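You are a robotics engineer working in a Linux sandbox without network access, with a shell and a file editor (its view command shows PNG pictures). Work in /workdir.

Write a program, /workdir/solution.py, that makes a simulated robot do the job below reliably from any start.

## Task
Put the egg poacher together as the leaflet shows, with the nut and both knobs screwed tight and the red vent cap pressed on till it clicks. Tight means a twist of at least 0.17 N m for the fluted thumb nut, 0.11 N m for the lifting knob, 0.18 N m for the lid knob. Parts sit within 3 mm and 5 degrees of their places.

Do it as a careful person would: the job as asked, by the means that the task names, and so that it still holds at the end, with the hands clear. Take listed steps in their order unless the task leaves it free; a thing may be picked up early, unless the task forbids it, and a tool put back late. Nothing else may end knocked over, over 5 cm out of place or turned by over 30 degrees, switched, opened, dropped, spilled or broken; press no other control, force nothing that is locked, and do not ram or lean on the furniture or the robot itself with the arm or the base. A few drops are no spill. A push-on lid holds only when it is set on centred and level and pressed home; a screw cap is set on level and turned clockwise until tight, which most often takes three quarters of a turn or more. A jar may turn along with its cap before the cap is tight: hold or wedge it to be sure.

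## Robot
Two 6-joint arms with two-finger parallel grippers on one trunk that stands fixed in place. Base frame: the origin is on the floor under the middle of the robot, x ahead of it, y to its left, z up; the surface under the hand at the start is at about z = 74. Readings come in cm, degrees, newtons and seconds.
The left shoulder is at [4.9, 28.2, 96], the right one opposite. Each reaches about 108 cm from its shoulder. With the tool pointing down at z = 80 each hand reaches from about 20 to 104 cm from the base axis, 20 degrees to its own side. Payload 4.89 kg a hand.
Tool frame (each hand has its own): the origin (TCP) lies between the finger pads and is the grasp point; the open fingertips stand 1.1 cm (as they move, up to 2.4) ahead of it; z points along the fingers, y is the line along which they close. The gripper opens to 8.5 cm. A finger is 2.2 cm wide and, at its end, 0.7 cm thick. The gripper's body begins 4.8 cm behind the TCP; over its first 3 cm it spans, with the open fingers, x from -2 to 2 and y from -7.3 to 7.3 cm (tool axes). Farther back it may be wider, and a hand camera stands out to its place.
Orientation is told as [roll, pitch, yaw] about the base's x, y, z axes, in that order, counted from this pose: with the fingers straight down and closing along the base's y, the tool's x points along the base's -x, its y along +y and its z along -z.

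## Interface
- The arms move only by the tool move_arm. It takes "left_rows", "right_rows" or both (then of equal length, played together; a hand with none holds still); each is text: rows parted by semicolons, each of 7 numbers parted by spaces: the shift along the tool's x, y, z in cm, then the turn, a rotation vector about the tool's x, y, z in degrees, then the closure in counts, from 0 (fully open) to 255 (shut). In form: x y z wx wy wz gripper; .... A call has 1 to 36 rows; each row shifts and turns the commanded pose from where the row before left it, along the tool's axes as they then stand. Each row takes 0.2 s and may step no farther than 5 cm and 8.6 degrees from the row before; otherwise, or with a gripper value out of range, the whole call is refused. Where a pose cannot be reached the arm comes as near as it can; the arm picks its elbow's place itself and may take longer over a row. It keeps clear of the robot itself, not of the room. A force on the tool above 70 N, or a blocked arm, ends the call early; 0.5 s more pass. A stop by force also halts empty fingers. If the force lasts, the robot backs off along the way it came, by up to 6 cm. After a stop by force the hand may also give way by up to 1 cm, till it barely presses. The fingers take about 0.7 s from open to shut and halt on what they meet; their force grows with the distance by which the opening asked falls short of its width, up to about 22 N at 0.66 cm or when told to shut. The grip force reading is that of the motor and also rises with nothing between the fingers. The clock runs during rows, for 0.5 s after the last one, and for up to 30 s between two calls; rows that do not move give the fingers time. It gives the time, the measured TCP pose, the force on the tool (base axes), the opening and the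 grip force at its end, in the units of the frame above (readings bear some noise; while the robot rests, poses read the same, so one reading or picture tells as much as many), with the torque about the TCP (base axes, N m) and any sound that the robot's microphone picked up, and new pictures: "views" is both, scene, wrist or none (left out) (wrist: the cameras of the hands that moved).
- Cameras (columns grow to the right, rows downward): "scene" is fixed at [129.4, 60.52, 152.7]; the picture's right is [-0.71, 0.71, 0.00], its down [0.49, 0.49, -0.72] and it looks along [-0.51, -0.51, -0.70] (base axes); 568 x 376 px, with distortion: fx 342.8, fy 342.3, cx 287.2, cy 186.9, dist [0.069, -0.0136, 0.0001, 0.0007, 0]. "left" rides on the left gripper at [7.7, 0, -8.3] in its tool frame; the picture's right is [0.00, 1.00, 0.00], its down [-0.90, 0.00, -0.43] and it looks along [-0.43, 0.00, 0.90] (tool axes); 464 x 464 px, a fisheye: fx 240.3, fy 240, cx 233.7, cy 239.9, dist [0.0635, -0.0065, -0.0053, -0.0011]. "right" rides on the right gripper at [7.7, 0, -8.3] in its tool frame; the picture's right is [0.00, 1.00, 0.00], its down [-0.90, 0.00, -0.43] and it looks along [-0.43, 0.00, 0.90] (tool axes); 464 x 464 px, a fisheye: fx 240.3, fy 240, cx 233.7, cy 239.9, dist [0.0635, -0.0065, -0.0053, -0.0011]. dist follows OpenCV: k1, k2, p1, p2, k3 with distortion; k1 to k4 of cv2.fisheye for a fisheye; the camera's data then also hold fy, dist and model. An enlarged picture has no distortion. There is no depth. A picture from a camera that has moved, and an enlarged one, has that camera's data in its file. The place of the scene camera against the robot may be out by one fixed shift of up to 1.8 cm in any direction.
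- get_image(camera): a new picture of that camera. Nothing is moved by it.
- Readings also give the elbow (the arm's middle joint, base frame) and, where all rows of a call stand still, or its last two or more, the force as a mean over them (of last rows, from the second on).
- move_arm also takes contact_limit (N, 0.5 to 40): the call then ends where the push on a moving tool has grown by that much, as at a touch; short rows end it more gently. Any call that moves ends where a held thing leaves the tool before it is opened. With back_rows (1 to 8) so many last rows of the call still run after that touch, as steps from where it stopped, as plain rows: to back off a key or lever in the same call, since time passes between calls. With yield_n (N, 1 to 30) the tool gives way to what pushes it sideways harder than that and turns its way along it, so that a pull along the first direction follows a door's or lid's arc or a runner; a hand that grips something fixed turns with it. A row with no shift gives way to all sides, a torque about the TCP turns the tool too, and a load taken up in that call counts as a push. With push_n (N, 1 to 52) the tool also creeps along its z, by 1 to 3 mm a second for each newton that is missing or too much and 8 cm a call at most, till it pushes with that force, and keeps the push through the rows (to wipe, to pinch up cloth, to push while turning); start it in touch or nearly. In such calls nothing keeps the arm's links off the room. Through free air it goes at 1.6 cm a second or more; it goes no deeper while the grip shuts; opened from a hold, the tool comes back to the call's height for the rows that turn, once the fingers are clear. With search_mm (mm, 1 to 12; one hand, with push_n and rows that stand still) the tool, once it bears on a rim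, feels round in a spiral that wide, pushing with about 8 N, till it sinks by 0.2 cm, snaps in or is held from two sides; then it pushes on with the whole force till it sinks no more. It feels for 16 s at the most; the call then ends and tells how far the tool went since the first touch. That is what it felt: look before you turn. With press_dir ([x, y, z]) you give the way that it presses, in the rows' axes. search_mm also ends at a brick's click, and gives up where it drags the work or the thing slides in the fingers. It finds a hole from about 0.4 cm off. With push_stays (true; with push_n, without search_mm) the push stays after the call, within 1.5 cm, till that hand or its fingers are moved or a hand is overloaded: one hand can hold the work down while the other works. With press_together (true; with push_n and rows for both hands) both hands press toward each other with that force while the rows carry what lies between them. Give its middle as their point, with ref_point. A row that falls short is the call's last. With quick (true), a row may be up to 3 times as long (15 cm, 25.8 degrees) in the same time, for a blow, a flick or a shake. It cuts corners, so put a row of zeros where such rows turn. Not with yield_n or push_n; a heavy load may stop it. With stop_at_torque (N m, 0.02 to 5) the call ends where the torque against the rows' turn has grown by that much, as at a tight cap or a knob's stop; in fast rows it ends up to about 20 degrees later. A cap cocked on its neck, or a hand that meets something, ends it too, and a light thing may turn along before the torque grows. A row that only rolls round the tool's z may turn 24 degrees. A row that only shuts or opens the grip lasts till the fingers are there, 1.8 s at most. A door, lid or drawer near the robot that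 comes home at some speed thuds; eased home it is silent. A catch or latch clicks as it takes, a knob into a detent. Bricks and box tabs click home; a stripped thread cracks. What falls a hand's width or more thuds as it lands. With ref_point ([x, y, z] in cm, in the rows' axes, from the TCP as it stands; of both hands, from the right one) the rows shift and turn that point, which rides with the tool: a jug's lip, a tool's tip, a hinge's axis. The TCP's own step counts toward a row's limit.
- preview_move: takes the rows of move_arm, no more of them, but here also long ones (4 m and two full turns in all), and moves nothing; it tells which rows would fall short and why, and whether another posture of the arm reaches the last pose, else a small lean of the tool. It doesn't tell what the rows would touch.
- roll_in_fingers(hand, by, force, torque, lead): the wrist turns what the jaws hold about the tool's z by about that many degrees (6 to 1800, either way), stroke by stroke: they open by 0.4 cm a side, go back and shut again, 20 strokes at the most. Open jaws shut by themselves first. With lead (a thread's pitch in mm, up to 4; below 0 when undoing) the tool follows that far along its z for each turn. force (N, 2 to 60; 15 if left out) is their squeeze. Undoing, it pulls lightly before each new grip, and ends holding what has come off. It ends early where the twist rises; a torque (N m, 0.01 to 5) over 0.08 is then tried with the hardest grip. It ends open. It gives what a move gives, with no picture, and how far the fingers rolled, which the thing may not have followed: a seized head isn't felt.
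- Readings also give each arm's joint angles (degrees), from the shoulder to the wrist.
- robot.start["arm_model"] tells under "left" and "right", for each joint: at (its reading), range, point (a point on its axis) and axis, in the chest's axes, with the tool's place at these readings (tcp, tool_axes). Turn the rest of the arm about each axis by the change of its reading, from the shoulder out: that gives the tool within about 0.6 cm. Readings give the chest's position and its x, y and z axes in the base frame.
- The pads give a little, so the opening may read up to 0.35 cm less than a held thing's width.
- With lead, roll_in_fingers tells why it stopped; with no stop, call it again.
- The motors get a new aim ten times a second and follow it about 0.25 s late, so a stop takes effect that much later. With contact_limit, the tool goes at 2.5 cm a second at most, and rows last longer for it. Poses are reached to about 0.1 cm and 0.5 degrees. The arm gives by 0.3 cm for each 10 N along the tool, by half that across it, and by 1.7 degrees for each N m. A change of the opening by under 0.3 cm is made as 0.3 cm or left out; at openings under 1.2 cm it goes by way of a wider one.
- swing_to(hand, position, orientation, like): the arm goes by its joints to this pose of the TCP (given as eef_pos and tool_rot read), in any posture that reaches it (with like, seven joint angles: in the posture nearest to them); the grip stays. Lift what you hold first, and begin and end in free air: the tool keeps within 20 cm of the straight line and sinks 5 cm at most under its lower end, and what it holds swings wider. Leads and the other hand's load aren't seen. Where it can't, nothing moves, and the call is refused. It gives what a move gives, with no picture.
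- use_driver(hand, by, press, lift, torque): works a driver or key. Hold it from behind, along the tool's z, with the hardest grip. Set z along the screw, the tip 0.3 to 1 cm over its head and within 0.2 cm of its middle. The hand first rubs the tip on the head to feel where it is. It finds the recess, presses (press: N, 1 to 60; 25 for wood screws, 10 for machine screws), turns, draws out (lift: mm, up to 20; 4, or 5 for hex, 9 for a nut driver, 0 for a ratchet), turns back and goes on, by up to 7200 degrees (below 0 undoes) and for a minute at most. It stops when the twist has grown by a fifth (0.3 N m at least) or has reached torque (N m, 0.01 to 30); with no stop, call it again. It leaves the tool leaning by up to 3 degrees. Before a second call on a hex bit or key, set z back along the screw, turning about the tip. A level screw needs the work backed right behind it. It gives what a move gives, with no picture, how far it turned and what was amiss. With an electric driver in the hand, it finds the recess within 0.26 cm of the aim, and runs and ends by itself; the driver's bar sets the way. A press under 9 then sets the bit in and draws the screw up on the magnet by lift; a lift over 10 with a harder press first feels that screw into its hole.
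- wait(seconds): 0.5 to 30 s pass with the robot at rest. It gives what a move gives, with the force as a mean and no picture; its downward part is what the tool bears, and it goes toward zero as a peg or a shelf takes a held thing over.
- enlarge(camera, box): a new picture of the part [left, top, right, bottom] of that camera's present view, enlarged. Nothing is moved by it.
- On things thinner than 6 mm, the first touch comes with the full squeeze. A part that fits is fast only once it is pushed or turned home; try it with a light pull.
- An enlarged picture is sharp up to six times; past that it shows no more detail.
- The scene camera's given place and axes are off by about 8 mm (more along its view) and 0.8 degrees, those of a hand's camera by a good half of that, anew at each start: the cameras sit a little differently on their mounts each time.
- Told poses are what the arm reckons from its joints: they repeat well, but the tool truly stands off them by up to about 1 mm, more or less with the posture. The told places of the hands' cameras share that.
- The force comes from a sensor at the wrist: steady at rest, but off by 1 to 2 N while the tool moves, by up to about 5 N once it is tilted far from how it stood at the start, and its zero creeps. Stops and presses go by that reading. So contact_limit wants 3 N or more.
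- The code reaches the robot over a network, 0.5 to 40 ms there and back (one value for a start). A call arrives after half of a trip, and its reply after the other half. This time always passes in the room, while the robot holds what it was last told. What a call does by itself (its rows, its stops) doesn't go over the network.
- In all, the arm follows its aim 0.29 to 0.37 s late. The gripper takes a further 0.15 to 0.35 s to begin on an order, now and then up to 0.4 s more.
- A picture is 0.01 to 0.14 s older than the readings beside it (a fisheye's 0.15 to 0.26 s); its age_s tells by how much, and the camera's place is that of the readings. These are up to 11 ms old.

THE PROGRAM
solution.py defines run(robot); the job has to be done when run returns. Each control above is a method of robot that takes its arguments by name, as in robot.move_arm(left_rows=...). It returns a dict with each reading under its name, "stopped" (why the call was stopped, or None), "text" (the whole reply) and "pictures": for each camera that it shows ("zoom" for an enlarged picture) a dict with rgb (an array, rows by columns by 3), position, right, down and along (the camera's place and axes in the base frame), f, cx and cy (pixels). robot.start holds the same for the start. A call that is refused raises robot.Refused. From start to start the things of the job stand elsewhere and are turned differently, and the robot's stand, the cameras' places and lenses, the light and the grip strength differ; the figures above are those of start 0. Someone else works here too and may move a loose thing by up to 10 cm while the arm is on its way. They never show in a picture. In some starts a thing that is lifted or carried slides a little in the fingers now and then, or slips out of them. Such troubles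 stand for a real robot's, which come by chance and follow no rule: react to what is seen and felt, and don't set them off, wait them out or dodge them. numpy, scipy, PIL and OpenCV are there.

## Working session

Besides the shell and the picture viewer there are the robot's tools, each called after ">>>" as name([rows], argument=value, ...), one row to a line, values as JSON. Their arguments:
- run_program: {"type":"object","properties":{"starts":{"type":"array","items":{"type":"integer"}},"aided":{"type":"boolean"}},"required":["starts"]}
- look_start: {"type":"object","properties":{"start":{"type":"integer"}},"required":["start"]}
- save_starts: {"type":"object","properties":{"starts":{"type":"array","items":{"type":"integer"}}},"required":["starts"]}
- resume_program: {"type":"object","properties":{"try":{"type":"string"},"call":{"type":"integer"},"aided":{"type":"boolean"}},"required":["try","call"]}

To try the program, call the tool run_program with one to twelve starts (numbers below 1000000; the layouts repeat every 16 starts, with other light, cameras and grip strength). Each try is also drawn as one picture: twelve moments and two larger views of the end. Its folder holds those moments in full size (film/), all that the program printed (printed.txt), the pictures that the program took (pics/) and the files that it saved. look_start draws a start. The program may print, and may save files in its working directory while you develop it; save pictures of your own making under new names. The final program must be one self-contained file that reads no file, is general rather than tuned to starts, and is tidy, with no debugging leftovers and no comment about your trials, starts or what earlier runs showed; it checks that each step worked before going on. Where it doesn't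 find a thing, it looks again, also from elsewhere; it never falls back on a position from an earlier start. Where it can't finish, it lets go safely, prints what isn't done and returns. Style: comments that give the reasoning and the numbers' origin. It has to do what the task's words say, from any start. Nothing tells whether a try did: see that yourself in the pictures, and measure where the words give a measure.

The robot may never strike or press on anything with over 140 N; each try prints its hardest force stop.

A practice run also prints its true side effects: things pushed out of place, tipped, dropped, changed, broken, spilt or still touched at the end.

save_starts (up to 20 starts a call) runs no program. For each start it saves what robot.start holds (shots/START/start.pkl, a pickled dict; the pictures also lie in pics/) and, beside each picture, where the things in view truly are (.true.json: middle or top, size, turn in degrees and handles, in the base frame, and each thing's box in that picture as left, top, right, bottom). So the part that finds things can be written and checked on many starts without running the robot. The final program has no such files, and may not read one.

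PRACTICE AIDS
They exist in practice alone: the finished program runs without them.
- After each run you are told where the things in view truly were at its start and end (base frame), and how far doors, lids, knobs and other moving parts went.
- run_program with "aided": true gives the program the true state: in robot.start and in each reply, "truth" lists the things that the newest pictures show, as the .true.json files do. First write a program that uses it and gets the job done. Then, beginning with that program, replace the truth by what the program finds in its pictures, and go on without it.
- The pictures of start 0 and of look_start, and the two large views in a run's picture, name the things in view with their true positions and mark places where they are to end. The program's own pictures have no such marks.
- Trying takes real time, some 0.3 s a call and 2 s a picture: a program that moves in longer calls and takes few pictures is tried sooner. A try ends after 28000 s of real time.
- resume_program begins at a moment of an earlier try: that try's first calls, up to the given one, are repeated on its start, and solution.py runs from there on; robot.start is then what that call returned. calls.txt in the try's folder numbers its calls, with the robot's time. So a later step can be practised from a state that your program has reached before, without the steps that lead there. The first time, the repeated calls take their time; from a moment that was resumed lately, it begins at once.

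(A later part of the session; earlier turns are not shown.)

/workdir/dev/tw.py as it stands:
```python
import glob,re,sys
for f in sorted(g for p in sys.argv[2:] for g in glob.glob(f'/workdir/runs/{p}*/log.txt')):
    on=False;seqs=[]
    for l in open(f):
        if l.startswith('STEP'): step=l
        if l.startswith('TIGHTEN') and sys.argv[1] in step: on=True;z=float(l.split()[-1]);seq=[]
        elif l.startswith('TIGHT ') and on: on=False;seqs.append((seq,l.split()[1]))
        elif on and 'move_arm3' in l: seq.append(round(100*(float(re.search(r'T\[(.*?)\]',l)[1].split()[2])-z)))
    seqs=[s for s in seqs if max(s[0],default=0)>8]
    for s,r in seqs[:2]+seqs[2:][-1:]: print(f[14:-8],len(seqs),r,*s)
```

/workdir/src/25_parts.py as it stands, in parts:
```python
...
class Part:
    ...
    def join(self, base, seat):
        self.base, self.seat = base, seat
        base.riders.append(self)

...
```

```bash
cd /workdir && cat src/70_fit.py; cat dev/hook.py dev/st.py dev/tr.py
```

```text
# ----------------------------------------------------------------------------
# Handling: taking a part, seeing how it lies in the fingers, setting it down
# ----------------------------------------------------------------------------

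BEYOND = 0.6             # cm past its goal that a part is lowered if it meets nothing: twice the error of its hold


def in_fingers(hold):
    """How a held part can stray: it slides along the pads and swings about the
    line through them; across them it can only seem to move."""
    x, y, z = hold[:3, :3].T
    swing = np.r_[np.cross(apply(hold, (0, 0, 1)), y) * math.radians(1), y]
    return np.array([np.r_[0.15 * x, 0, 0, 0], np.r_[0.15 * z, 0, 0, 0], 1.5 * swing,
                     np.r_[0.03 * y, 0, 0, 0], np.r_[0, 0, 0, 0.5 * z]]).T


class Handler(Surveyor):
    def seize(self, part, hand, grip):
        """Grips a part and sees how it lies in the fingers."""
        kind, planned = part.kind, part.pose
        back = planned @ grip.hold @ shift(z=-BACK_OFF)
        sweep = 180 if kind in (CUP, LID, NUT, LIFTING_KNOB) else 10
        part.misses.append((hand, planned @ grip.hold))      # unless all goes well
        if self.screens(part, (back @ hand.camera)[:3, 3])[1] > 0.6 or not part.loose:
            self.travel(hand, back, grip.opening)
            self.measure(hand, part, sweep=sweep)
        else:                # from there it is hidden, so it is measured first from another side
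            self.measure(self.go_to_see(part.middle, 18 + kind.shape.radius, part=part), part, sweep=sweep)
            self.travel(hand, back, grip.opening)
        far, angle = gap(planned, part.pose)
        if angle > 35 or (far > 0.5 or angle > 4) and self.table_costs(hand, part, part.pose, [grip])[0] == np.inf:
            raise Trouble(f"the {kind.name} needs another grip")
        self.grasp(hand, part, grip, part.pose @ grip.hold)
        part.misses = []
        # The fingers have centred the part, and turned it if it has flats.
        views = self.views_of(hand, part, 0.7)
        pose, share = locate(kind, views, part.pose, 0.5, 25 * (kind is PLATE), on_the_level(part.pose))
        if share > LEAST_SHARE:
            part.pose = pose
        hand.part, hand.grip, hand.hold = part, grip, inv(part.pose) @ hand.pose
        pose, share = fit(kind.shape, views, part.pose, in_fingers(hand.hold))
        hand.taken = hand.hold, inv(part.pose) @ pose, share

    def take(self, part, hand, grip):
        self.seize(part, hand, grip)
        hand.line(hand.aim @ shift(z=-BACK_OFF), 0.8)
        self.check_hold(hand)

    def grasp(self, hand, part, grip, tool):
        """Comes in along the fingers and shuts them; backs out if they meet anything or nothing."""
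        hand.settle(tool @ shift(z=1 - BACK_OFF))
        if not hand.line(tool, 0.5, contact_limit=TOUCH + 2)["stopped"] and gap(hand.pose, tool)[0] < 0.5:
            if gap(hand.pose, tool)[0] > 0.15:
                hand.settle(tool)
            hand.move_fingers(0)
            # The pads give by up to 0.35 cm, and a cup gripped across its rim gives too.
            if 0.92 * grip.width - 0.35 < hand.opening < grip.width + 0.35:
                return
            hand.move_fingers(grip.opening)
        hand.line(tool @ shift(z=-BACK_OFF), 0.8)
        part.lost = part.loose
        if part.loose:
            self.look_around(tool[:3, 3])
        raise Trouble(f"the {part.kind.name} was not gripped")

    def see_hold(self, hand):
        """Sees how the held part lies now; gives by how much it has slid since it was taken (cm).
        The same fit was made then, so the fit's own error cancels."""
        self.check_hold(hand)
        shape, (hold, bias, first_share) = hand.part.kind.shape, hand.taken
        expected, views = hand.pose @ inv(hold), self.views_of(hand, hand.part, 1.0)
        pose, share = fit(shape, views, expected, in_fingers(hold))
        if share < 0.85 * first_share:
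            grain = max(0.1, shape.radius / 45)
            steps = math.degrees(1.3 * grain / shape.radius) * np.arange(-9, 10)
            turned = [hand.pose @ turn(y=swing, z=spin) @ inv(hold) for swing in steps[abs(steps) < 15] for spin in steps[abs(steps) < 5]]
            found = ranked(shape, views, turned, 1.0, grain, 80, hand.pose[:3, [0, 2]].T)[0]
            searched = fit(shape, views, found, in_fingers(hold))
            pose, share = searched if searched[1] > share + 0.05 else (pose, share)
        if share < 0.55 * first_share:
            return np.inf
        hand.hold = bias @ inv(pose) @ hand.pose
        return np.linalg.norm(apply(hand.held_pose, shape.corners) - apply(expected, shape.corners), axis=1).max()

    def lower(self, hand, goal, height):
        """Lowers the held part from height above goal till it touches; gives the height that is left."""
        above, hand.tare = raised(goal @ hand.hold, height), None
        if not hand.line(above, 0.5, contact_limit=TOUCH + 2)["stopped"]:
            hand.settle(above)
            self.check_hold(hand)
            hand.tare = hand.force
            depth = height + BEYOND
            hand.line(raised(hand.aim, -depth), max(0.1, depth / (ROWS_A_CALL - 1)), contact_limit=TOUCH)
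        self.check_hold(hand)
        return hand.held_pose[2, 3] - goal[2, 3]

    def let_go(self, hand, back):
        """Opens without pressing, and draws the hand away to the pose back."""
        hand.part.pose = hand.held_pose
        if hand.tare is not None and hand.push > 3:
            hand.line(raised(hand.aim, -GIVE[2] * (1 - hand.push)))
        hand.move_fingers(hand.grip.opening)
        hand.part = hand.tare = None
        hand.line(back, 0.8, still=1)

    def touch_down(self, hand, pose):
        """Brings the held part down on the table at pose, by touch. Gives whether it lies as planned."""
        kind, back = hand.part.kind, pose @ hand.hold @ shift(z=-BACK_OFF)
        self.travel(hand, back)
        seen = self.see_hold(hand) < np.inf
        left = self.lower(hand, pose, 1.5)
        # If its hold is not known, an early touch may also be its own hanging edge.
        if left > (1.0 if seen else 1.0 + 0.25 * kind.shape.radius):
            self.blocked.append(apply(pose, kind.shape.corners))
            hand.line(back, 0.5)
            raise Trouble("something lies on the spot")
        return seen and abs(left) < 0.4

    def put_down(self, hand, pose, doubted=False):
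        """Sets the held part on the table; a doubted or tilted one is then looked at from all sides."""
        part = hand.part
        part.lost = not self.touch_down(hand, pose) or doubted or tilt_of(pose) > 1
        self.let_go(hand, hand.pose @ shift(z=-BACK_OFF))
        part.pose, part.fallen = level(*part.pose[:2, 3], self.table, yaw_of(part.pose)), False
        if not part.lost and self.screens(part, (hand.pose @ hand.camera)[:3, 3])[1] > 0.6:
            self.measure(hand, part, sweep=10)

    def park(self, hand, doubted=True):
        """Sets what the hand holds on a free spot near by."""
        hand.part.pose = hand.held_pose
        move = self.stand(hand.part, [Move(0, hand, hand.grip._replace(hold=hand.hold), None)])
        self.put_down(hand, move.goal, doubted)

    def stand_up(self, part):
        part.lost = True         # if no grip is found, it is looked at anew
        move = self.stand(part, self.takes(part))
        part.lost = False
        self.take(part, move.hand, move.grip)
        self.put_down(move.hand, move.goal, True)

    def empty(self, hand):
        self.check_hold(hand)
        if hand.part and hand.part.base:      # it may be on its thread
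            self.let_go(hand, raised(hand.pose, BACK_OFF))
        elif hand.part:
            self.park(hand)

    def put_right(self):
        """Empties the hands, looks for what was missed, and stands up what has fallen."""
        for hand in self.hands:
            self.empty(hand)
        if any(part.lost and not part.loose for part in self.parts):
            self.find_pan_again()
        for _ in range(6):
            for part in self.parts:
                if part.lost:
                    self.find_again(part)
            fallen = [part for part in self.parts if part.fallen]
            if not fallen:
                return
            self.stand_up(fallen[0])
        raise Trouble(f"the {fallen[0].kind.name} can't be stood up")



# ======================= DEV HOOK =======================
import sys, os, pickle, json, time
class Tap:
    def __init__(s, robot):
        s.r = robot; s.start = robot.start; s.Refused = robot.Refused; s.n = 0; s.log = open('log.txt', 'w', buffering=1); s.t = 0; s.rec = []
    def __getattr__(s, name):
        def f(**k):
            t0 = time.time()
            r = getattr(s.r, name)(**k); s.n += 1; s.t = r.get('t', s.t); s.last = r
            h = k.get('hand') or ('left' if 'left_rows' in k else 'right' if 'right_rows' in k else None)
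            o = {a: b for a, b in k.items() if not a.endswith('_rows')}
            n = len(k[h + '_rows'].split(';')) if name == 'move_arm' else ''
            x = ''
            if h: x = f"{h[0]} p{r[h+'_eef_pos']} r{r[h+'_tool_rot']} F{r[h+'_contact_force']} T{r[h+'_wrist_torque']} op{r[h+'_opening']}".replace(', ', ' ')
            extra = ''
            if name not in ('enlarge', 'get_image'):
                extra = ' | '.join(l for l in r['text'].split('\n') if l and not l.startswith(('left joints','right joints','left_', 'right_', 't:', 'chest', 'truth')))[:400]
            say(f"  #{s.n} t{s.t} {name}{n} {o or ''} {x} {extra}")
            s.rec.append((name, k, {a: ({c: {d: e for d, e in p.items() if d != 'rgb'} for c, p in b.items()} if a == 'pictures' else b) for a, b in r.items()}))
            return r
        return f
def say(*a):
    print(*a, file=TAP.log)
def pp(T): return f"({T[0,3]:.2f} {T[1,3]:.2f} {T[2,3]:.2f} y{yaw_of(T):.1f} t{tilt_of(T):.1f})"
def p6(T): return '[' + ' '.join(f'{v:.2f}' for v in six_of(T)) + ']'
KIND = {'poacher pan':PAN,'pan handle':HANDLE,'three-armed trivet':TRIVET,'cup plate':PLATE,'poaching cup':CUP,'poacher lid':LID,'finger guard':GUARD,'fluted thumb nut':NUT,'lifting knob':LIFTING_KNOB,'lid knob':LID_KNOB,'vent cap':CAP,'leaflet':LEAFLET}
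def true_pose(t):
    k=KIND[t['name']];T=level(t['centre'][0],t['centre'][1],t['foot_top_z'][0],t['yaw'])
    if k is PAN: return T@shift(-2.8)
    if k is HANDLE: return T@shift(-7.8)
    if k is TRIVET: return T@shift(0,-1.98)
    if k is LID: return T@turn(z=-90)
    if k is LEAFLET: return T@turn(z=-90)@shift(9.55)
    if k is LIFTING_KNOB: return T@turn(z=30)
    return T
def overlay(view, items, tag):
    im = cv2.convertScaleAbs(np.ascontiguousarray(view.rgb[:, :, ::-1]), alpha=1.3)
    for (shape, pose), col in zip(items, [(0,255,0),(255,0,255),(255,255,0),(0,255,255)]*4):
        for u in view.outline(shape, pose, 300)[1]: im[int(round(u[1])), int(round(u[0]))] = col
    cv2.putText(im, tag, (3, 14), 0, 0.5, (0, 255, 255), 1)
    cv2.imwrite(f'ov_{TAP.n:03d}_{tag.split()[0]}.jpg', im)
import pickle
ALLK=[*COUNTS,LEAFLET,HANDLED_PAN,UNSEEN,FILLED_PLATE]
class _P(pickle.Pickler):
    def persistent_id(s,o):
        if isinstance(o,Kind): return ('k',ALLK.index(o))
        if type(o).__name__=='Tap': return ('r',0)
        if isinstance(o,type) and globals().get(o.__name__) is o and o.__module__==Kind.__module__: return ('c',o.__name__)
def dump(o,f): _P(open(f,'wb')).dump(o)
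def undump(f,robot=None):
    class U(pickle.Unpickler):
        def persistent_load(s,p): return ALLK[p[1]] if p[0]=='k' else robot if p[0]=='r' else globals()[p[1]]
    return U(open(f,'rb')).load()
# tracing of the real program (dev only)
def wrapm(cls,name,before=None,after=None):
    f=getattr(cls,name)
    def g(self,*a,**k):
        if before: say(before(self,*a,**k))
        t0=time.time()
        try: r=f(self,*a,**k)
        except Trouble as e:
            if not getattr(e,'said',0): say('TROUBLE in',name,':',e);e.said=1
            raise
        if after: say(after(self,r,*a,**k),f'({time.time()-t0:.0f}s)')
        return r
    setattr(cls,name,g)
_locate=locate
def locate(kind,views,pose,span,sweep=0.0,sigma=UPRIGHT):
    p,sh=_locate(kind,views,pose,span,sweep,sigma)
    who=sys._getframe(1).f_code.co_name
    if who=='measure': who=sys._getframe(2).f_code.co_name
    if who not in('identify','survey'):
        say('see',who,kind.name,pp(p),'moved',p6(inv(pose)@p),f'share {sh:.2f}')
        for i,v in enumerate(views): overlay(v,[(kind.shape,p)],f'{who}{i} {kind.name} {sh:.2f}')
    return p,sh
wrapm(Fitter,'survey',after=lambda W,r:f'SURVEY table {W.table:.2f} '+'; '.join(p.kind.name+pp(p.pose) for p in W.parts)+' mounts '+' '.join(p6(h.mount) for h in W.hands))
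wrapm(Fitter,'scan',after=lambda W,r,*a:'scan '+' '.join(f'{f.part.kind.name}{pp(f.part.pose)}{f.merit:.2f}' for f in r))
wrapm(Fitter,'take',lambda W,p,h,g:f'TAKE {p.kind.name} {pp(p.pose)} {h.name} lean {180-tilt_of(p.pose@g.hold):.0f} cost {g.cost:.1f} width {g.width} fits {g.fits}',lambda W,r,p,h,g:'hold vs grip '+p6(inv(g.hold)@h.hold)+' bias '+p6(h.taken[1])+f' share {h.taken[2]:.2f}')
wrapm(Fitter,'inspect',after=lambda W,r,p:f'INSPECT {p.kind.name} {p6(inv(p.base.pose@p.seat)@p.pose)} -> {r}');wrapm(Fitter,'adjust',lambda W,h,s:'ADJUST');wrapm(Fitter,'find_pan_again',lambda W:'FIND PAN')
wrapm(Fitter,'see_hold',after=lambda W,r,h:f'slid {r:.2f} hold vs grip '+p6(inv(h.grip.hold)@h.hold))
wrapm(Fitter,'put_down',lambda W,h,p,*a:f'PUT {h.part.kind.name} {pp(p)} {h.name} lean {180-tilt_of(p@h.hold):.0f}')
wrapm(Fitter,'lower',after=lambda W,r,h,*a:f'LOWERED {h.part.kind.name} left {r:.2f} push {h.push:.1f}')
wrapm(Fitter,'screw',lambda W,h,*a:'SCREW')
wrapm(Fitter,'tighten',lambda W,h,t,z:f'TIGHTEN zero {z}',lambda W,r,*a:f'TIGHT {r}')
wrapm(Fitter,'find_again',lambda W,p:f'FIND {p.kind.name}',lambda W,r,p:f'FOUND {pp(p.pose)}')
wrapm(Fitter,'fetch');wrapm(Fitter,'insert');wrapm(Fitter,'press_cap',lambda *a:'PRESS',lambda W,r,c:f'PRESSED {c.fast}');wrapm(Fitter,'finish');wrapm(Fitter,'put_right')
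wrapm(Fitter,'clues',after=lambda W,r,*a:'CLUES '+' '.join(f'{x.middle.round(1)}{x.span}:{x.score:.2f}' for x in r))
wrapm(Fitter,'hint',after=lambda W,r,*a:f'hint {pp(r.pose)} {r.merit:.2f}')
wrapm(Fitter,'examine',lambda W,p,h:'EXAMINE '+pp(h.pose),lambda W,r,p,*a:f'EXAMINED {r} {pp(p.pose)} fallen {p.fallen}')
wrapm(Fitter,'sweeps',lambda W,p:f'SWEEPS {p.kind.name} {pp(p.pose)}',lambda W,r,p:f'strokes {r and len(r.poses)}')
wrapm(Fitter,'stand',after=lambda W,r,p,t:f'STAND {len(t)} takes, cost {r.cost:.1f} {pp(r.goal)}')
wrapm(Fitter,'find_stud',after=lambda W,r,h,t,s:f'STUD {(r-s)[:2,3].round(2)}');wrapm(Fitter,'unscrew',lambda *a:'UNSCREW');wrapm(Fitter,'install');wrapm(Fitter,'clear_hands',lambda W:'CLEAR')
_ev=evidence
def evidence(shape,views,pose):
    r=_ev(shape,views,pose);say(f'    ev {pp(pose)} {r[0]:.0f} {r[1]:.2f}');return r
_do=Fitter.install
def do_step(W,step):
    say('STEP',sum(p.base is not None for p in W.parts),step.kind.name,'call',TAP.n,'t',TAP.t)
    return _do(W,step)
Fitter.install=do_step
_pr=Fitter.put_right
def put_right(W):
    if sys._getframe(1).f_code.co_name=='assemble' or any(p.lost for p in W.parts): dump(W,f'state_{TAP.n}.pkl')
    return _pr(W)
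Fitter.put_right=put_right
_run=run
def run(robot):
    global TAP
    TAP=robot=Tap(robot)
    if 'arm_model' not in robot.start or robot.start['t']>0:
        f=open('/workdir/dev/resume.txt').read().split()[0];TAP.n=int(f.split('_')[-1][:-4])
        W=undump('/workdir/runs/'+f,robot)
        try: W.assemble();print('assembled')
        except Trouble as e: print('Stopped',e)
        W.clear_hands()
    else: _run(robot)
```

```bash
cd /workdir && ls -d runs/029* runs/03* && cat solution.py | tail -60 && for r in runs/03[12]*; do echo == $r; ls $r | head -20; cut -c1-260 $r/printed.txt | tail -70; done
```

```text
runs/029_start68
runs/030_start68
runs/031_start68
runs/032_start68
import numpy as np
def truth(r):
    t={x['name']:x for x in r.get('truth',[])}
    return ' '.join(f"{n[-4:]} yaw {t[n]['yaw']} " for n in ('fluted thumb nut','pan handle') if n in t)
def run(robot):
    def mv(tag,rows,**k):
        r=robot.move_arm(left_rows=';'.join(rows),**k)
        print(tag,r['left_eef_pos'],r['left_tool_rot'],'F',r['left_contact_force'],'T',r['left_wrist_torque'][2],r['left_opening'],r['left_grip_force'],r['stopped'],truth(robot.get_image(camera='left')))
    def back(a):
        robot.move_arm(left_rows=';'.join(['0 0 0 0 0 0 135']*4+[f'0 0 0 0 0 -22.5 135']*a+['0 0 0 0 0 0 135']+['0 0 0 0 0 0 255']*5))
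    mv('slow',['0 0 0 0 0 3 255']*15)
    mv('slow',['0 0 0 0 0 3 255']*15)
    mv('slow',['0 0 0 0 0 3 255']*15)
    mv('mid',['0 0 0 0 0 9 255']*5)
    mv('mid',['0 0 0 0 0 9 255']*5)
    back(10)
    mv('fast',['0 0 0 0 0 22.5 255']*4)
    mv('fast',['0 0 0 0 0 22.5 255']*4)
    back(8)
    mv('fast',['0 0 0 0 0 22.5 255']*10)
    back(10)
    mv('slow',['0 0 0 0 0 3 255']*30)
    mv('mid',['0 0 0 0 0 9 255']*15)
== runs/031_start68
calls.txt
film
film.png
pics
printed.txt
solution.py
[{'name': 'fluted thumb nut', 'centre': [68.9, 18.7, 81.5], 'size': [2.5, 2.5, 2.5], 'yaw': 37.0, 'tilt': 0, 'foot_top_z': [80.2, 82.7]}]
144.8 [0.01, 0.01, 0.01, 0.01] 0.01 2.48 24.2  nut yaw 31.0 z [80.2, 82.7] ndle yaw 90.0 z [78.6, 80.2]
138.8 [0.02, 0.0, 0.02, 0.0] 0.01 2.48 24.3  nut yaw 25.0 z [80.2, 82.7] ndle yaw 90.0 z [78.6, 80.2]
132.8 [0.08, 0.05, 0.04, 0.05] 0.055 2.48 24.0  nut yaw 19.0 z [80.2, 82.7] ndle yaw 90.0 z [78.6, 80.2]
130.8 [0.09, 0.07, 0.06, 0.06] 0.07 2.48 23.6  nut yaw 17.0 z [80.2, 82.7] ndle yaw 90.0 z [78.6, 80.2]
128.8 [0.12, 0.07, 0.07, 0.06] 0.08 2.48 24.2  nut yaw 15.0 z [80.2, 82.7] ndle yaw 90.0 z [78.6, 80.2]
126.9 [0.13, 0.09, 0.09, 0.08] 0.098 2.48 23.9  nut yaw 14.0 z [80.2, 82.7] ndle yaw 90.0 z [78.6, 80.2]
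125.1 [0.13, 0.12, 0.08, 0.07] 0.1 2.48 24.2  nut yaw 12.0 z [80.2, 82.7] ndle yaw 90.0 z [78.6, 80.2]
123.0 [0.19, 0.13, 0.12, 0.06] 0.125 2.48 23.7  nut yaw 10.0 z [80.2, 82.7] ndle yaw 90.0 z [78.6, 80.2]
121.1 [0.16, 0.11, 0.11, 0.08] 0.115 2.48 24.1  nut yaw 9.0 z [80.2, 82.7] ndle yaw 90.0 z [78.6, 80.2]
119.0 [0.19, 0.13, 0.1, 0.08] 0.125 2.48 24.2  nut yaw 7.0 z [80.2, 82.7] ndle yaw 90.0 z [78.6, 80.2]
117.0 [0.21, 0.15, 0.13, 0.11] 0.15 2.48 23.7  nut yaw 7.0 z [80.2, 82.7] ndle yaw 90.0 z [78.6, 80.2]
115.0 [0.17, 0.12, 0.13, 0.1] 0.13 2.48 24.0  nut yaw 7.0 z [80.2, 82.7] ndle yaw 90.0 z [78.6, 80.2]
113.1 [0.13, 0.08, 0.05, 0.05] 0.078 2.48 23.4  nut yaw 7.0 z [80.2, 82.7] ndle yaw 90.0 z [78.6, 80.2]
111.0 [0.13, 0.13, 0.08, 0.09] 0.108 2.48 24.0  nut yaw 7.0 z [80.2, 82.7] ndle yaw 90.0 z [78.6, 80.2]
109.1 [0.2, 0.13, 0.1, 0.1] 0.132 2.48 23.8  nut yaw 7.0 z [80.2, 82.7] ndle yaw 90.0 z [78.6, 80.2]
107.1 [0.21, 0.16, 0.11, 0.07] 0.138 2.48 24.2  nut yaw 6.0 z [80.2, 82.7] ndle yaw 90.0 z [78.6, 80.2]
104.9 [0.18, 0.12, 0.1, 0.08] 0.12 2.45 24.2  nut yaw 6.0 z [80.2, 82.7] ndle yaw 90.0 z [78.6, 80.2]
103.1 [0.22, 0.14, 0.08, 0.08] 0.13 2.48 23.5  nut yaw 6.0 z [80.2, 82.7] ndle yaw 90.0 z [78.6, 80.2]
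roll 0.2 t 457.6 [68.93, 18.63, 83.44] [0.6, 0.0, 101.7] Fz -0.7 T 0.01 op 3.73 grip 0.1 ['fingers rolled: 0.0', 'strokes: 2', 'stopped: the twist at the wrist rose to the torque asked for']
      nut yaw 6.0 z [80.2, 82.7] ndle yaw 90.0 z [78.6, 80.2]
roll 0.25 t 467.4 [68.92, 18.65, 83.42] [0.0, 0.5, 11.8] Fz -0.1 T 0.0 op 3.6 grip 0.1 ['fingers rolled: 90.0', 'strokes: 2']
      nut yaw 5.0 z [80.2, 82.7] ndle yaw 90.0 z [78.6, 80.2]
roll 0.25 t 486.3 [68.89, 18.62, 83.43] [0.0, 0.7, -10.2] Fz -0.8 T 0.0 op 3.73 grip 0.0 ['fingers rolled: 55.0', 'strokes: 2', 'stopped: the twist at the wrist rose to the torque asked for']
      nut yaw 5.0 z [80.2, 82.7] ndle yaw 90.0 z [78.6, 80.2]
roll 0.3 t 495.7 [68.89, 18.61, 83.41] [-0.8, 0.1, -100.2] Fz -0.7 T 0.01 op 3.6 grip 0.0 ['fingers rolled: 90.0', 'strokes: 2']
      nut yaw 4.0 z [80.2, 82.7] ndle yaw 90.0 z [78.6, 80.2]
roll 0.35 t 514.8 [68.95, 18.63, 83.43] [-0.8, 0.1, -130.0] Fz -0.8 T 0.01 op 3.6 grip 0.1 ['fingers rolled: 90.0', 'strokes: 2']
      nut yaw 3.0 z [80.2, 82.7] ndle yaw 90.0 z [78.6, 80.2]
roll 0.4 t 531.4 [69.02, 18.63, 83.44] [-0.9, -0.3, -159.8] Fz -0.7 T 0.0 op 3.6 grip 0.0 ['fingers rolled: 90.0', 'strokes: 2']
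      nut yaw 3.0 z [80.2, 82.7] ndle yaw 90.0 z [78.6, 80.2]
== runs/032_start68
calls.txt
film
film.png
pics
printed.txt
solution.py
slow [68.92, 18.62, 83.44] [0.3, 0.0, 105.9] F [-0.4, 0.4, -0.2] T 0.19 2.45 23.8 None  nut yaw 7.0  ndle yaw 90.0 
slow [68.91, 18.64, 83.43] [0.0, 0.3, 60.9] F [-0.3, 0.4, -0.4] T 0.21 2.48 24.0 None  nut yaw 7.0  ndle yaw 90.0 
slow [68.93, 18.65, 83.41] [-0.1, 0.3, 16.0] F [-0.9, -0.2, -0.2] T 0.2 2.45 23.4 None  nut yaw 6.0  ndle yaw 90.0 
mid [68.93, 18.63, 83.41] [-0.1, -0.2, -28.9] F [-0.2, -0.1, -0.5] T 0.22 2.48 23.6 None  nut yaw 6.0  ndle yaw 90.0 
mid [68.91, 18.64, 83.4] [-0.2, -0.1, -73.9] F [-0.2, 0.6, -0.4] T 0.15 2.45 23.7 None  nut yaw 6.0  ndle yaw 90.0 
fast [68.9, 18.62, 83.41] [-0.1, 0.3, 60.9] F [-0.5, 0.1, -0.2] T 0.22 2.48 23.4 None  nut yaw 6.0  ndle yaw 90.0 
fast [68.89, 18.66, 83.4] [-0.2, 0.2, -28.9] F [0.1, 0.3, -0.8] T 0.19 2.48 23.7 None  nut yaw 6.0  ndle yaw 90.0 
fast [68.92, 18.63, 83.35] [0.0, 0.0, -74.2] F [0.1, -0.2, -0.5] T 0.21 2.45 24.3 None  nut yaw 5.0  ndle yaw 90.0 
slow [68.92, 18.68, 83.39] [0.0, 0.1, 60.9] F [-0.3, -0.1, -0.4] T 0.24 2.48 23.9 None  nut yaw 5.0  ndle yaw 90.0 
mid [68.89, 18.65, 83.37] [0.0, -0.1, -74.0] F [-0.7, 0.5, -0.4] T 0.18 2.48 23.5 None  nut yaw 4.0  ndle yaw 90.0 
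```

```bash
cd /workdir && python3 dev/tw.py nut 028 | cut -c1-250 | head -80; sed -n 95,125p src/50_plan.py
```

```text
028_start58 1 True -5 13 17 17 22 21 28
028_start60 1 True -3 10 13 15 21 20 18 29
028_start61 40 False 0 4 10 9 15 16 16 10 14 11 14 15 15 13
028_start61 40 False -7 12 10 14 17 17 15 18 13 13 13 14 14 14
028_start61 40 True -11 19 24
028_start62 1 True -2 15 11 18 26
028_start63 1 True -6 13 24
028_start64 1 True 2 8 7 13 11 16 26
028_start65 1 True -7 12 15 18 23 23 23 19 21 20 19 23 23 21
028_start67 1 True -6 8 12 14 18 21 19 26
028_start68 15 False 5 7 8 13 17 18 20 19 18 17 16 19 15 13
028_start68 15 False 1 16 16 17 17 15 13 19 19 20 20 16 16 19
028_start68 15 True 9 17 19 21 23 13 18 19 19 26
028_start69 27 False -5 7 14 10 16 14 15 17 16 14 13 12 18 18
028_start69 27 False -6 11 19 18 22 20 19 14 12 18 13 17 22 14
028_start69 27 True -4 22 16 15 13 16 17 24
028_start70 1 True -4 7 11 15 23 19 24
        """The cost of each grip on the part as it lies at poses."""
        holds = np.array([g.hold for g in grips])
        poses = np.broadcast_to(poses, holds.shape)
        tools = poses @ holds
        backs = tools @ shift(z=-BACK_OFF)
        costs = self.column_costs(hand, part, grips, tools, backs)
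        # The corners of the shut fingertips must clear the table,
        costs[tips_height(tools, [g.width for g in grips]) < self.table + TIP_ROOM] = np.inf
        # the camera and the gripper's body the part itself,
        rows, bulk = np.isfinite(costs), hand_balls(FULL_OPENING)[-4:]
        own = distance_to(part.kind.body, np.eye(4), place_balls(holds[rows], bulk)) - bulk[:, 3]
        costs[rows] += np.where(own.min(1, initial=9) < 0.3, np.inf, 0)
        # and the part, as it is lifted, the things around it, unless it lies against them already.
        for share in (0.0, 0.3, 0.65, 1.0):
            rows = np.isfinite(costs)
            lifted = poses[rows] + share * (backs[rows] - tools[rows])
            room = self.room(place_balls(lifted, part.kind.balls), part.kind.balls[:, 3], [part])
            if not share:
                least = np.full(len(grips), np.nan)
                least[rows] = np.minimum(room - 0.3, 0)
            else:
                costs[rows] += np.where(room < least[rows], np.inf, 0.3 * np.maximum(0.8 - room, 0))
        # After a miss, a grip of another kind is tried.
        for missed_by, tool in part.misses:
            alike = (abs(tools - tool)[:, :3] < [0.4, 0.4, 0.4, 1.5]).all((1, 2))
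            costs += 1.5 * (missed_by is hand) * alike
        return costs + [g.cost for g in grips]

    def goal_costs(self, hand, part, grip, goal):
        """The cost of putting the part into each of the goal's poses."""
        tools = goal.poses @ grip.hold
```

```bash
cd /workdir && grep -n -m3 -B6 -A18 "TIGHTEN" runs/028_start61/log.txt | cut -c1-200 | head -60; grep -n "nut" runs/028_start61/printed.txt | head
```

```text
203-  #157 t314.2 move_arm1  l p[65.56 9.48 83.46] r[-0.1 0.0 -178.3] F[0.8 0.2 0.7] T[-0.08 0.07 -0.02] op2.48 
204-  #158 t316.3 move_arm5  l p[65.56 9.48 83.46] r[-0.1 0.0 -178.3] F[0.6 0.0 0.0] T[0.01 0.08 0.01] op4.04 
205-  #159 t320.3 move_arm17  l p[65.53 9.48 83.46] r[-0.1 0.0 136.9] F[1.0 -0.5 -0.3] T[0.09 0.14 -0.01] op4.04 
206-  #160 t321.3 move_arm2  l p[65.61 9.55 83.46] r[-0.1 0.0 136.8] F[0.7 -0.4 -0.6] T[0.07 0.1 0.0] op4.04 
207-  #161 t323.4 move_arm5  l p[65.59 9.51 83.46] r[0.0 0.0 136.8] F[1.0 -0.5 -0.6] T[0.06 0.16 -0.02] op2.48 
208-  #162 t326.0 move_arm18 {'stop_at_torque': 0.09} l p[65.64 9.51 83.42] r[0.0 0.2 35.9] F[0.9 -0.5 -0.2] T[0.07 0.12 -0.05] op2.48 stopped in row 9 (left hand): the torque grew by the amount asked
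209:TIGHTEN zero 0.0
210-  #163 t327.2 move_arm3  l p[65.64 9.51 83.42] r[0.0 0.2 36.1] F[0.6 -0.4 -0.8] T[0.06 0.07 0.0] op2.48 
211-  #164 t328.5 move_arm3  l p[65.64 9.51 83.42] r[-0.1 0.2 32.9] F[0.3 0.5 0.4] T[-0.02 0.08 0.04] op2.48 
212-  #165 t329.7 move_arm3  l p[65.64 9.51 83.42] r[-0.1 0.2 30.3] F[0.7 0.4 0.0] T[-0.05 0.21 0.1] op2.48 
213-  #166 t330.9 move_arm3  l p[65.64 9.51 83.42] r[-0.1 0.2 27.1] F[0.0 0.0 2.9] T[0.02 0.08 0.09] op2.48 
214-  #167 t332.2 move_arm3  l p[65.64 9.51 83.42] r[-0.1 0.2 24.2] F[0.9 -0.2 0.1] T[-0.01 0.12 0.15] op2.48 
215-  #168 t333.4 move_arm3  l p[65.65 9.51 83.41] r[-0.1 0.2 21.2] F[0.7 -0.2 2.3] T[0.02 0.08 0.16] op2.48 
216-  #169 t334.6 move_arm3  l p[65.64 9.5 83.41] r[-0.1 0.2 17.9] F[0.7 -0.1 -0.1] T[-0.05 0.11 0.16] op2.48 
217-  #170 t335.9 move_arm3  l p[65.65 9.51 83.4] r[-0.1 0.2 15.1] F[1.0 -0.4 2.3] T[0.12 0.08 0.1] op2.48 
218-  #171 t337.1 move_arm3  l p[65.64 9.5 83.4] r[-0.1 0.2 11.7] F[0.8 -0.1 0.3] T[0.07 0.22 0.14] op2.48 
219-  #172 t338.3 move_arm3  l p[65.64 9.51 83.4] r[-0.1 0.2 8.9] F[0.9 0.0 -0.3] T[0.06 0.11 0.11] op2.48 
220-  #173 t339.5 move_arm3  l p[65.65 9.5 83.4] r[-0.2 0.2 6.1] F[1.2 -0.1 0.0] T[0.01 0.19 0.14] op2.44 
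221-  #174 t340.8 move_arm3  l p[65.66 9.5 83.39] r[-0.2 0.1 2.8] F[0.5 0.0 2.5] T[0.06 0.07 0.15] op2.48 
222-  #175 t342.0 move_arm3  l p[65.65 9.5 83.39] r[-0.2 0.2 -0.2] F[0.2 -0.6 -0.6] T[0.03 0.06 0.15] op2.48 
223-  #176 t343.2 move_arm3  l p[65.65 9.5 83.39] r[-0.2 0.2 -3.0] F[0.3 -0.7 -0.6] T[-0.02 -0.01 0.13] op2.48 
224-  #177 t344.1 move_arm1  l p[65.65 9.5 83.39] r[-0.2 0.2 -3.1] F[-0.1 -0.2 -0.4] T[-0.09 0.02 0.08] op2.48 
225-  #178 t353.4 roll_in_fingers {'hand': 'left', 'by': 120, 'lead': 1.1, 'torque': 0.25} l p[65.65 9.49 83.35] r[-0.8 0.1 -123.4] F[0.7 -0.4 -0.4] T[0.07 0.09 0.0] op3.64 fingers rolled: 120.0 | str
226-TIGHT False (35s)
227-  #179 t354.7 move_arm1  l p[65.65 9.49 83.36] r[-0.8 0.1 -123.4] F[-0.4 0.0 1.1] T[0.03 0.05 -0.01] op2.48 
228-  #180 t356.7 move_arm5  l p[65.65 9.49 83.36] r[-0.8 0.1 -123.4] F[0.3 -0.5 -0.3] T[0.09 0.03 0.0] op4.04 
229-  #181 t360.3 move_arm15  l p[65.66 9.51 83.31] r[0.3 -0.7 146.8] F[0.2 -0.8 -0.6] T[0.12 0.04 -0.01] op4.04 
230-  #182 t361.4 move_arm2  l p[65.65 9.53 83.42] r[-0.1 -0.1 147.2] F[0.7 -0.4 -0.9] T[0.07 0.09 -0.01] op4.04 
231-  #183 t363.4 move_arm5  l p[65.6 9.55 83.44] r[-0.1 -0.1 147.2] F[-0.8 -0.2 1.0] T[-0.02 0.17 0.02] op2.48 
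232-  #184 t364.6 move_arm19 {'stop_at_torque': 0.09} l p[65.61 9.55 83.41] r[-0.1 -0.1 146.4] F[0.8 -0.1 -0.1] T[0.07 0.1 -0.11] op2.48 stopped in row 4 (left hand): the torque grew by the amount ask
233:TIGHTEN zero -0.01
234-  #185 t365.8 move_arm3  l p[65.61 9.56 83.41] r[-0.1 -0.1 146.5] F[0.6 -0.7 -0.5] T[-0.03 0.15 -0.08] op2.48 
235-  #186 t367.1 move_arm3  l p[65.61 9.56 83.41] r[-0.1 -0.1 143.8] F[0.6 -0.6 -0.7] T[0.09 0.1 0.11] op2.48 
236-  #187 t368.3 move_arm3  l p[65.61 9.56 83.41] r[-0.1 -0.1 140.8] F[0.1 -0.6 -0.6] T[0.17 -0.05 0.09] op2.48 
237-  #188 t369.5 move_arm3  l p[65.61 9.56 83.41] r[-0.1 -0.1 137.8] F[0.1 -0.6 -0.4] T[0.03 0.06 0.13] op2.48 
238-  #189 t370.7 move_arm3  l p[65.62 9.55 83.41] r[-0.2 -0.1 134.6] F[0.0 -0.6 1.8] T[0.07 0.0 0.16] op2.44 
239-  #190 t372.0 move_arm3  l p[65.61 9.56 83.41] r[-0.2 -0.1 131.7] F[0.2 -0.2 0.2] T[0.03 0.11 0.16] op2.48 
240-  #191 t373.2 move_arm3  l p[65.62 9.56 83.4] r[-0.2 -0.1 128.6] F[1.2 -0.4 1.5] T[0.07 0.05 0.14] op2.48 
241-  #192 t374.4 move_arm3  l p[65.61 9.58 83.4] r[-0.2 -0.1 125.3] F[0.8 0.5 -0.6] T[0.01 0.06 0.17] op2.48 
242-  #193 t375.6 move_arm3  l p[65.61 9.58 83.4] r[-0.2 -0.1 122.5] F[0.7 -0.2 -0.6] T[0.05 -0.02 0.12] op2.48 
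243-  #194 t376.9 move_arm3  l p[65.62 9.58 83.39] r[0.1 0.1 119.4] F[1.7 2.0 1.5] T[0.07 0.0 0.12] op2.48 
244-  #195 t378.1 move_arm3  l p[65.62 9.57 83.39] r[-0.1 0.0 116.4] F[2.4 1.6 -0.8] T[0.11 0.03 0.12] op2.48 
245-  #196 t379.3 move_arm3  l p[65.62 9.57 83.39] r[-0.2 -0.1 113.6] F[2.5 1.4 -0.8] T[0.15 -0.02 0.13] op2.44 
246-  #197 t380.6 move_arm3  l p[65.62 9.57 83.38] r[-0.2 -0.1 110.3] F[2.6 1.2 1.2] T[0.15 0.05 0.13] op2.48 
247-  #198 t381.8 move_arm3  l p[65.64 9.55 83.38] r[0.1 -0.3 107.2] F[2.5 1.9 -0.7] T[0.08 0.01 0.13] op2.48 
248-  #199 t382.6 move_arm1  l p[65.64 9.55 83.38] r[0.1 -0.4 107.2] F[1.9 2.0 -0.2] T[0.13 -0.06 0.11] op2.48 
249-  #200 t391.6 roll_in_fingers {'hand': 'left', 'by': 120, 'lead': 1.1, 'torque': 0.25} l p[65.7 9.49 83.34] r[0.0 0.4 -12.5] F[1.1 -0.5 -0.7] T[0.1 0.15 0.0] op3.64 fingers rolled: 120.0 | strokes
250-TIGHT False (33s)
251-  #201 t392.8 move_arm1  l p[65.7 9.49 83.34] r[0.0 0.4 -12.5] F[1.0 -0.9 -0.7] T[0.0 0.12 -0.03] op2.44 
252-  #202 t395.1 move_arm5  l p[65.7 9.49 83.35] r[0.0 0.4 -12.5] F[0.9 -0.5 -0.6] T[0.1 0.12 -0.01] op4.04 
253-  #203 t397.3 move_arm8  l p[65.7 9.49 83.34] r[0.3 0.1 122.4] F[0.8 -0.1 -0.7] T[0.03 0.11 -0.02] op4.04 
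254-  #204 t398.3 move_arm2  l p[65.55 9.48 83.39] r[-0.2 0.0 122.4] F[0.3 -0.3 -0.7] T[0.05 0.05 -0.02] op4.04 
255-  #205 t400.6 move_arm5  l p[65.58 9.51 83.4] r[-0.3 0.0 122.4] F[-0.6 -0.1 0.2] T[0.14 -0.05 -0.02] op2.48 
256-  #206 t401.8 move_arm18 {'stop_at_torque': 0.09} l p[65.58 9.51 83.36] r[-0.3 0.0 119.0] F[0.8 -0.1 -0.6] T[0.06 0.1 -0.1] op2.48 stopped in row 4 (left hand): the torque grew by the amount asked
257:TIGHTEN zero -0.02
258-  #207 t403.1 move_arm3  l p[65.58 9.51 83.36] r[-0.3 0.0 119.2] F[1.1 -0.1 -0.6] T[0.02 0.11 -0.03] op2.48 
259-  #208 t404.3 move_arm3  l p[65.58 9.51 83.36] r[-0.3 0.0 116.6] F[0.6 0.3 -0.4] T[0.0 0.09 0.09] op2.48 
260-  #209 t405.5 move_arm3  l p[65.58 9.51 83.36] r[-0.2 0.0 113.1] F[0.7 -0.3 -0.7] T[0.02 0.1 0.17] op2.48 
261-  #210 t406.8 move_arm3  l p[65.59 9.5 83.36] r[-0.2 0.0 109.9] F[0.8 -0.4 1.7] T[0.02 0.13 0.16] op2.48 
262-  #211 t408.0 move_arm3  l p[65.59 9.5 83.35] r[-0.2 0.0 107.0] F[0.2 -0.1 2.1] T[0.04 0.04 0.15] op2.48 
1:Trying again, since the nut does not get tight.
2:Trying again, since the nut does not get tight.
```

```bash
cd /workdir && cat > solution.py <<'EOF'
import numpy as np
def truth(r):
    t={x['name']:x for x in r.get('truth',[])}
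    return ' '.join(f"{n[-4:]} yaw {t[n]['yaw']} {t[n]['centre']}" for n in ('fluted thumb nut','pan handle') if n in t)
def run(robot):
    def mv(tag,rows,**k):
        r=robot.move_arm(left_rows=';'.join(rows),**k)
        print(tag,r['left_eef_pos'],r['left_tool_rot'],'F',r['left_contact_force'],'T',r['left_wrist_torque'][2],r['left_opening'],r['left_grip_force'],r['stopped'],truth(robot.get_image(camera='left')))
    def back(a):
        robot.move_arm(left_rows=';'.join(['0 0 0 0 0 0 135']*4+[f'0 0 0 0 0 -22.5 135']*a+['0 0 0 0 0 0 135']+['0 0 0 0 0 0 255']*5))
    mv('still',['0 0 0 0 0 0 255'])
    for i in range(7): mv('3',['0 0 0 0 0 3 255'])
    for i in range(8): mv('15',['0 0 0 0 0 5 255']*3)
    back(10)
    for i in range(8): mv('24',['0 0 0 0 0 8 255']*3)
    back(10)
    for t in (0.16,0.18,0.2,0.22,0.24): mv(f'stop{t}',['0 0 0 0 0 3 255']*15,stop_at_torque=t)
    back(4)
    for t in (0.17,0.19,0.21):
        r=robot.roll_in_fingers(hand='left',by=45,force=60,torque=t)
        print('roll',t,[l for l in r['text'].split('\n') if l.startswith(('fingers','stro','stopp'))],truth(robot.get_image(camera='left')))
    # undo to see where the twist ends
    robot.move_arm(left_rows=';'.join(['0 0 0 0 0 0 255']*5))
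    for i in range(14): mv('undo',['0 0 0 0 0 -3 255'])
    for i in range(14): mv('redo',['0 0 0 0 0 3 255'])
EOF
```

```text
(no output)
```

>>> resume_program(try="028_start61", call=162, aided=true)

```text
start 61: the program ran to its end; ended at 447 s after 124 calls; force stops 0; side effects: po nut is still touched; picture: runs/033_start61/film.png
truly, at the start (base frame, cm): poacher pan middle [65.0, -1.3, 77.5], turned 86.0 degrees; pan handle middle [95.8, 19.2, 74.8], turned 3.0 degrees; three-armed trivet middle [54.9, 39.8, 76.9], turned 90.0 degrees; cup plate middle [44.0, -38.7, 74.9], turned 83.0 degrees; poaching cup middle [81.9, 7.3, 76.4], turned -112.0 degrees; poaching cup middle [63.3, 20.7, 76.4], turned -8.0 degrees; poaching cup middle [75.3, 20.1, 76.4], turned -150.0 degrees; poaching cup middle [64.0, 53.6, 76.4], turned 15.0 degrees; poacher lid middle [72.5, -29.5, 77.4], turned -30.0 degrees; finger guard middle [58.9, -23.7, 74.6], turned 72.0 degrees; fluted thumb nut middle [81.0, 34.5, 75.2], turned -113.0 degrees; lifting knob middle [73.9, 31.8, 75.2], turned -169.0 degrees; lid knob middle [70.4, -51.1, 75.5], turned -177.0 degrees; vent cap middle [53.9, 16.3, 74.8], turned 44.0 degrees; leaflet middle [40.6, -1.3, 87.3], turned 92.0 degrees
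truly, at the end (base frame, cm): poacher pan middle [65.0, -1.2, 77.5], turned 86.0 degrees; pan handle middle [66.0, 14.8, 79.4], turned 86.0 degrees; three-armed trivet middle [54.9, 39.8, 76.9], turned 90.0 degrees; cup plate middle [44.0, -38.7, 74.9], turned 83.0 degrees; poaching cup middle [81.9, 7.3, 76.4], turned -112.0 degrees; poaching cup middle [49.9, 28.0, 76.4], turned -8.0 degrees; poaching cup middle [75.3, 20.1, 76.4], turned -150.0 degrees; poaching cup middle [64.0, 53.6, 76.4], turned 15.0 degrees; poacher lid middle [72.5, -29.5, 77.4], turned -30.0 degrees; finger guard middle [58.9, -23.7, 74.6], turned 72.0 degrees; fluted thumb nut middle [65.7, 9.6, 81.4], turned -131.0 degrees; lifting knob middle [73.9, 31.8, 75.2], turned -169.0 degrees; lid knob middle [70.4, -51.1, 75.5], turned -177.0 degrees; vent cap middle [53.9, 16.3, 74.8], turned 44.0 degrees; leaflet middle [40.6, -1.3, 87.3], turned 92.0 degrees
e  nut yaw -130.0 [65.7, 9.6, 81.4] ndle yaw 86.0 [65.9, 14.8, 79.4]
undo [65.68, 9.57, 83.45] [0.4, 0.5, 90.4] F [1.2, -0.2, -0.6] T -0.17 2.48 22.0 None  nut yaw -130.0 [65.7, 9.6, 81.4] ndle yaw 86.0 [65.9, 14.8, 79.4]
undo [65.68, 9.56, 83.45] [0.4, 0.5, 93.5] F [1.1, -0.1, -0.5] T -0.13 2.48 22.1 None  nut yaw -130.0 [65.7, 9.6, 81.4] ndle yaw 86.0 [65.9, 14.8, 79.4]
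redo [65.71, 9.61, 83.45] [0.4, 0.5, 91.4] F [-0.6, -0.5, -0.3] T 0.18 2.48 22.0 None  nut yaw -130.0 [65.7, 9.6, 81.4] ndle yaw 86.0 [66.0, 14.8, 79.4]
redo [65.71, 9.61, 83.45] [0.4, 0.5, 88.3] F [0.7, -0.1, -1.0] T 0.18 2.48 22.2 None  nut yaw -130.0 [65.7, 9.6, 81.4] ndle yaw 86.0 [66.0, 14.8, 79.4]
redo [65.72, 9.61, 83.45] [0.4, 0.5, 85.2] F [0.4, -0.2, -0.7] T 0.18 2.48 21.8 None  nut yaw -130.0 [65.7, 9.6, 81.4] ndle yaw 86.0 [66.0, 14.8, 79.4]
redo [65.72, 9.61, 83.45] [0.4, 0.5, 82.4] F [0.2, 0.3, -0.6] T 0.13 2.48 22.0 None  nut yaw -131.0 [65.7, 9.6, 81.4] ndle yaw 86.0 [66.0, 14.8, 79.4]
redo [65.72, 9.61, 83.45] [0.4, 0.5, 79.2] F [0.3, -0.2, -0.7] T 0.16 2.48 21.9 None  nut yaw -131.0 [65.7, 9.6, 81.4] ndle yaw 86.0 [66.0, 14.8, 79.4]
redo [65.72, 9.62, 83.45] [0.5, 0.5, 76.4] F [0.7, 0.1, -0.3] T 0.15 2.44 21.2 None  nut yaw -131.0 [65.7, 9.6, 81.4] ndle yaw 86.0 [66.0, 14.8, 79.4]
redo [65.73, 9.62, 83.45] [0.5, 0.5, 73.5] F [0.5, -0.5, -0.5] T 0.15 2.48 21.9 None  nut yaw -131.0 [65.7, 9.6, 81.4] ndle yaw 86.0 [66.0, 14.8, 79.4]
redo [65.73, 9.62, 83.45] [0.5, 0.6, 70.4] F [0.8, -0.1, -0.8] T 0.21 2.48 22.3 None  nut yaw -131.0 [65.7, 9.6, 81.4] ndle yaw 86.0 [66.0, 14.8, 79.4]
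redo [65.73, 9.62, 83.45] [0.4, 0.6, 67.3] F [0.9, -0.2, -0.7] T 0.17 2.48 21.8 None  nut yaw -131.0 [65.7, 9.6, 81.4] ndle yaw 86.0 [66.0, 14.8, 79.4]
redo [65.74, 9.62, 83.45] [0.4, 0.6, 64.2] F [0.9, -0.2, -0.8] T 0.16 2.48 21.8 None  nut yaw -131.0 [65.7, 9.6, 81.4] ndle yaw 86.0 [66.0, 14.8, 79.4]
redo [65.74, 9.62, 83.44] [0.4, 0.6, 61.2] F [0.4, 0.1, -0.7] T 0.15 2.48 21.5 None  nut yaw -131.0 [65.7, 9.6, 81.4] ndle yaw 86.0 [66.0, 14.8, 79.4]
redo [65.74, 9.64, 83.43] [0.5, 0.6, 58.2] F [0.9, 0.4, -0.8] T 0.14 2.44 21.6 None  nut yaw -131.0 [65.7, 9.6, 81.4] ndle yaw 86.0 [66.0, 14.8, 79.4]
redo [65.73, 9.64, 83.43] [0.0, 0.7, 55.5] F [0.4, -0.5, -0.6] T 0.17 2.48 21.9 None  nut yaw -131.0 [65.7, 9.6, 81.4] ndle yaw 86.0 [66.0, 14.8, 79.4]
redo [65.73, 9.65, 83.43] [0.0, 0.7, 52.4] F [0.7, -0.1, -0.8] T 0.22 2.48 22.1 None  nut yaw -131.0 [65.7, 9.6, 81.4] ndle yaw 86.0 [66.0, 14.8, 79.4]
```

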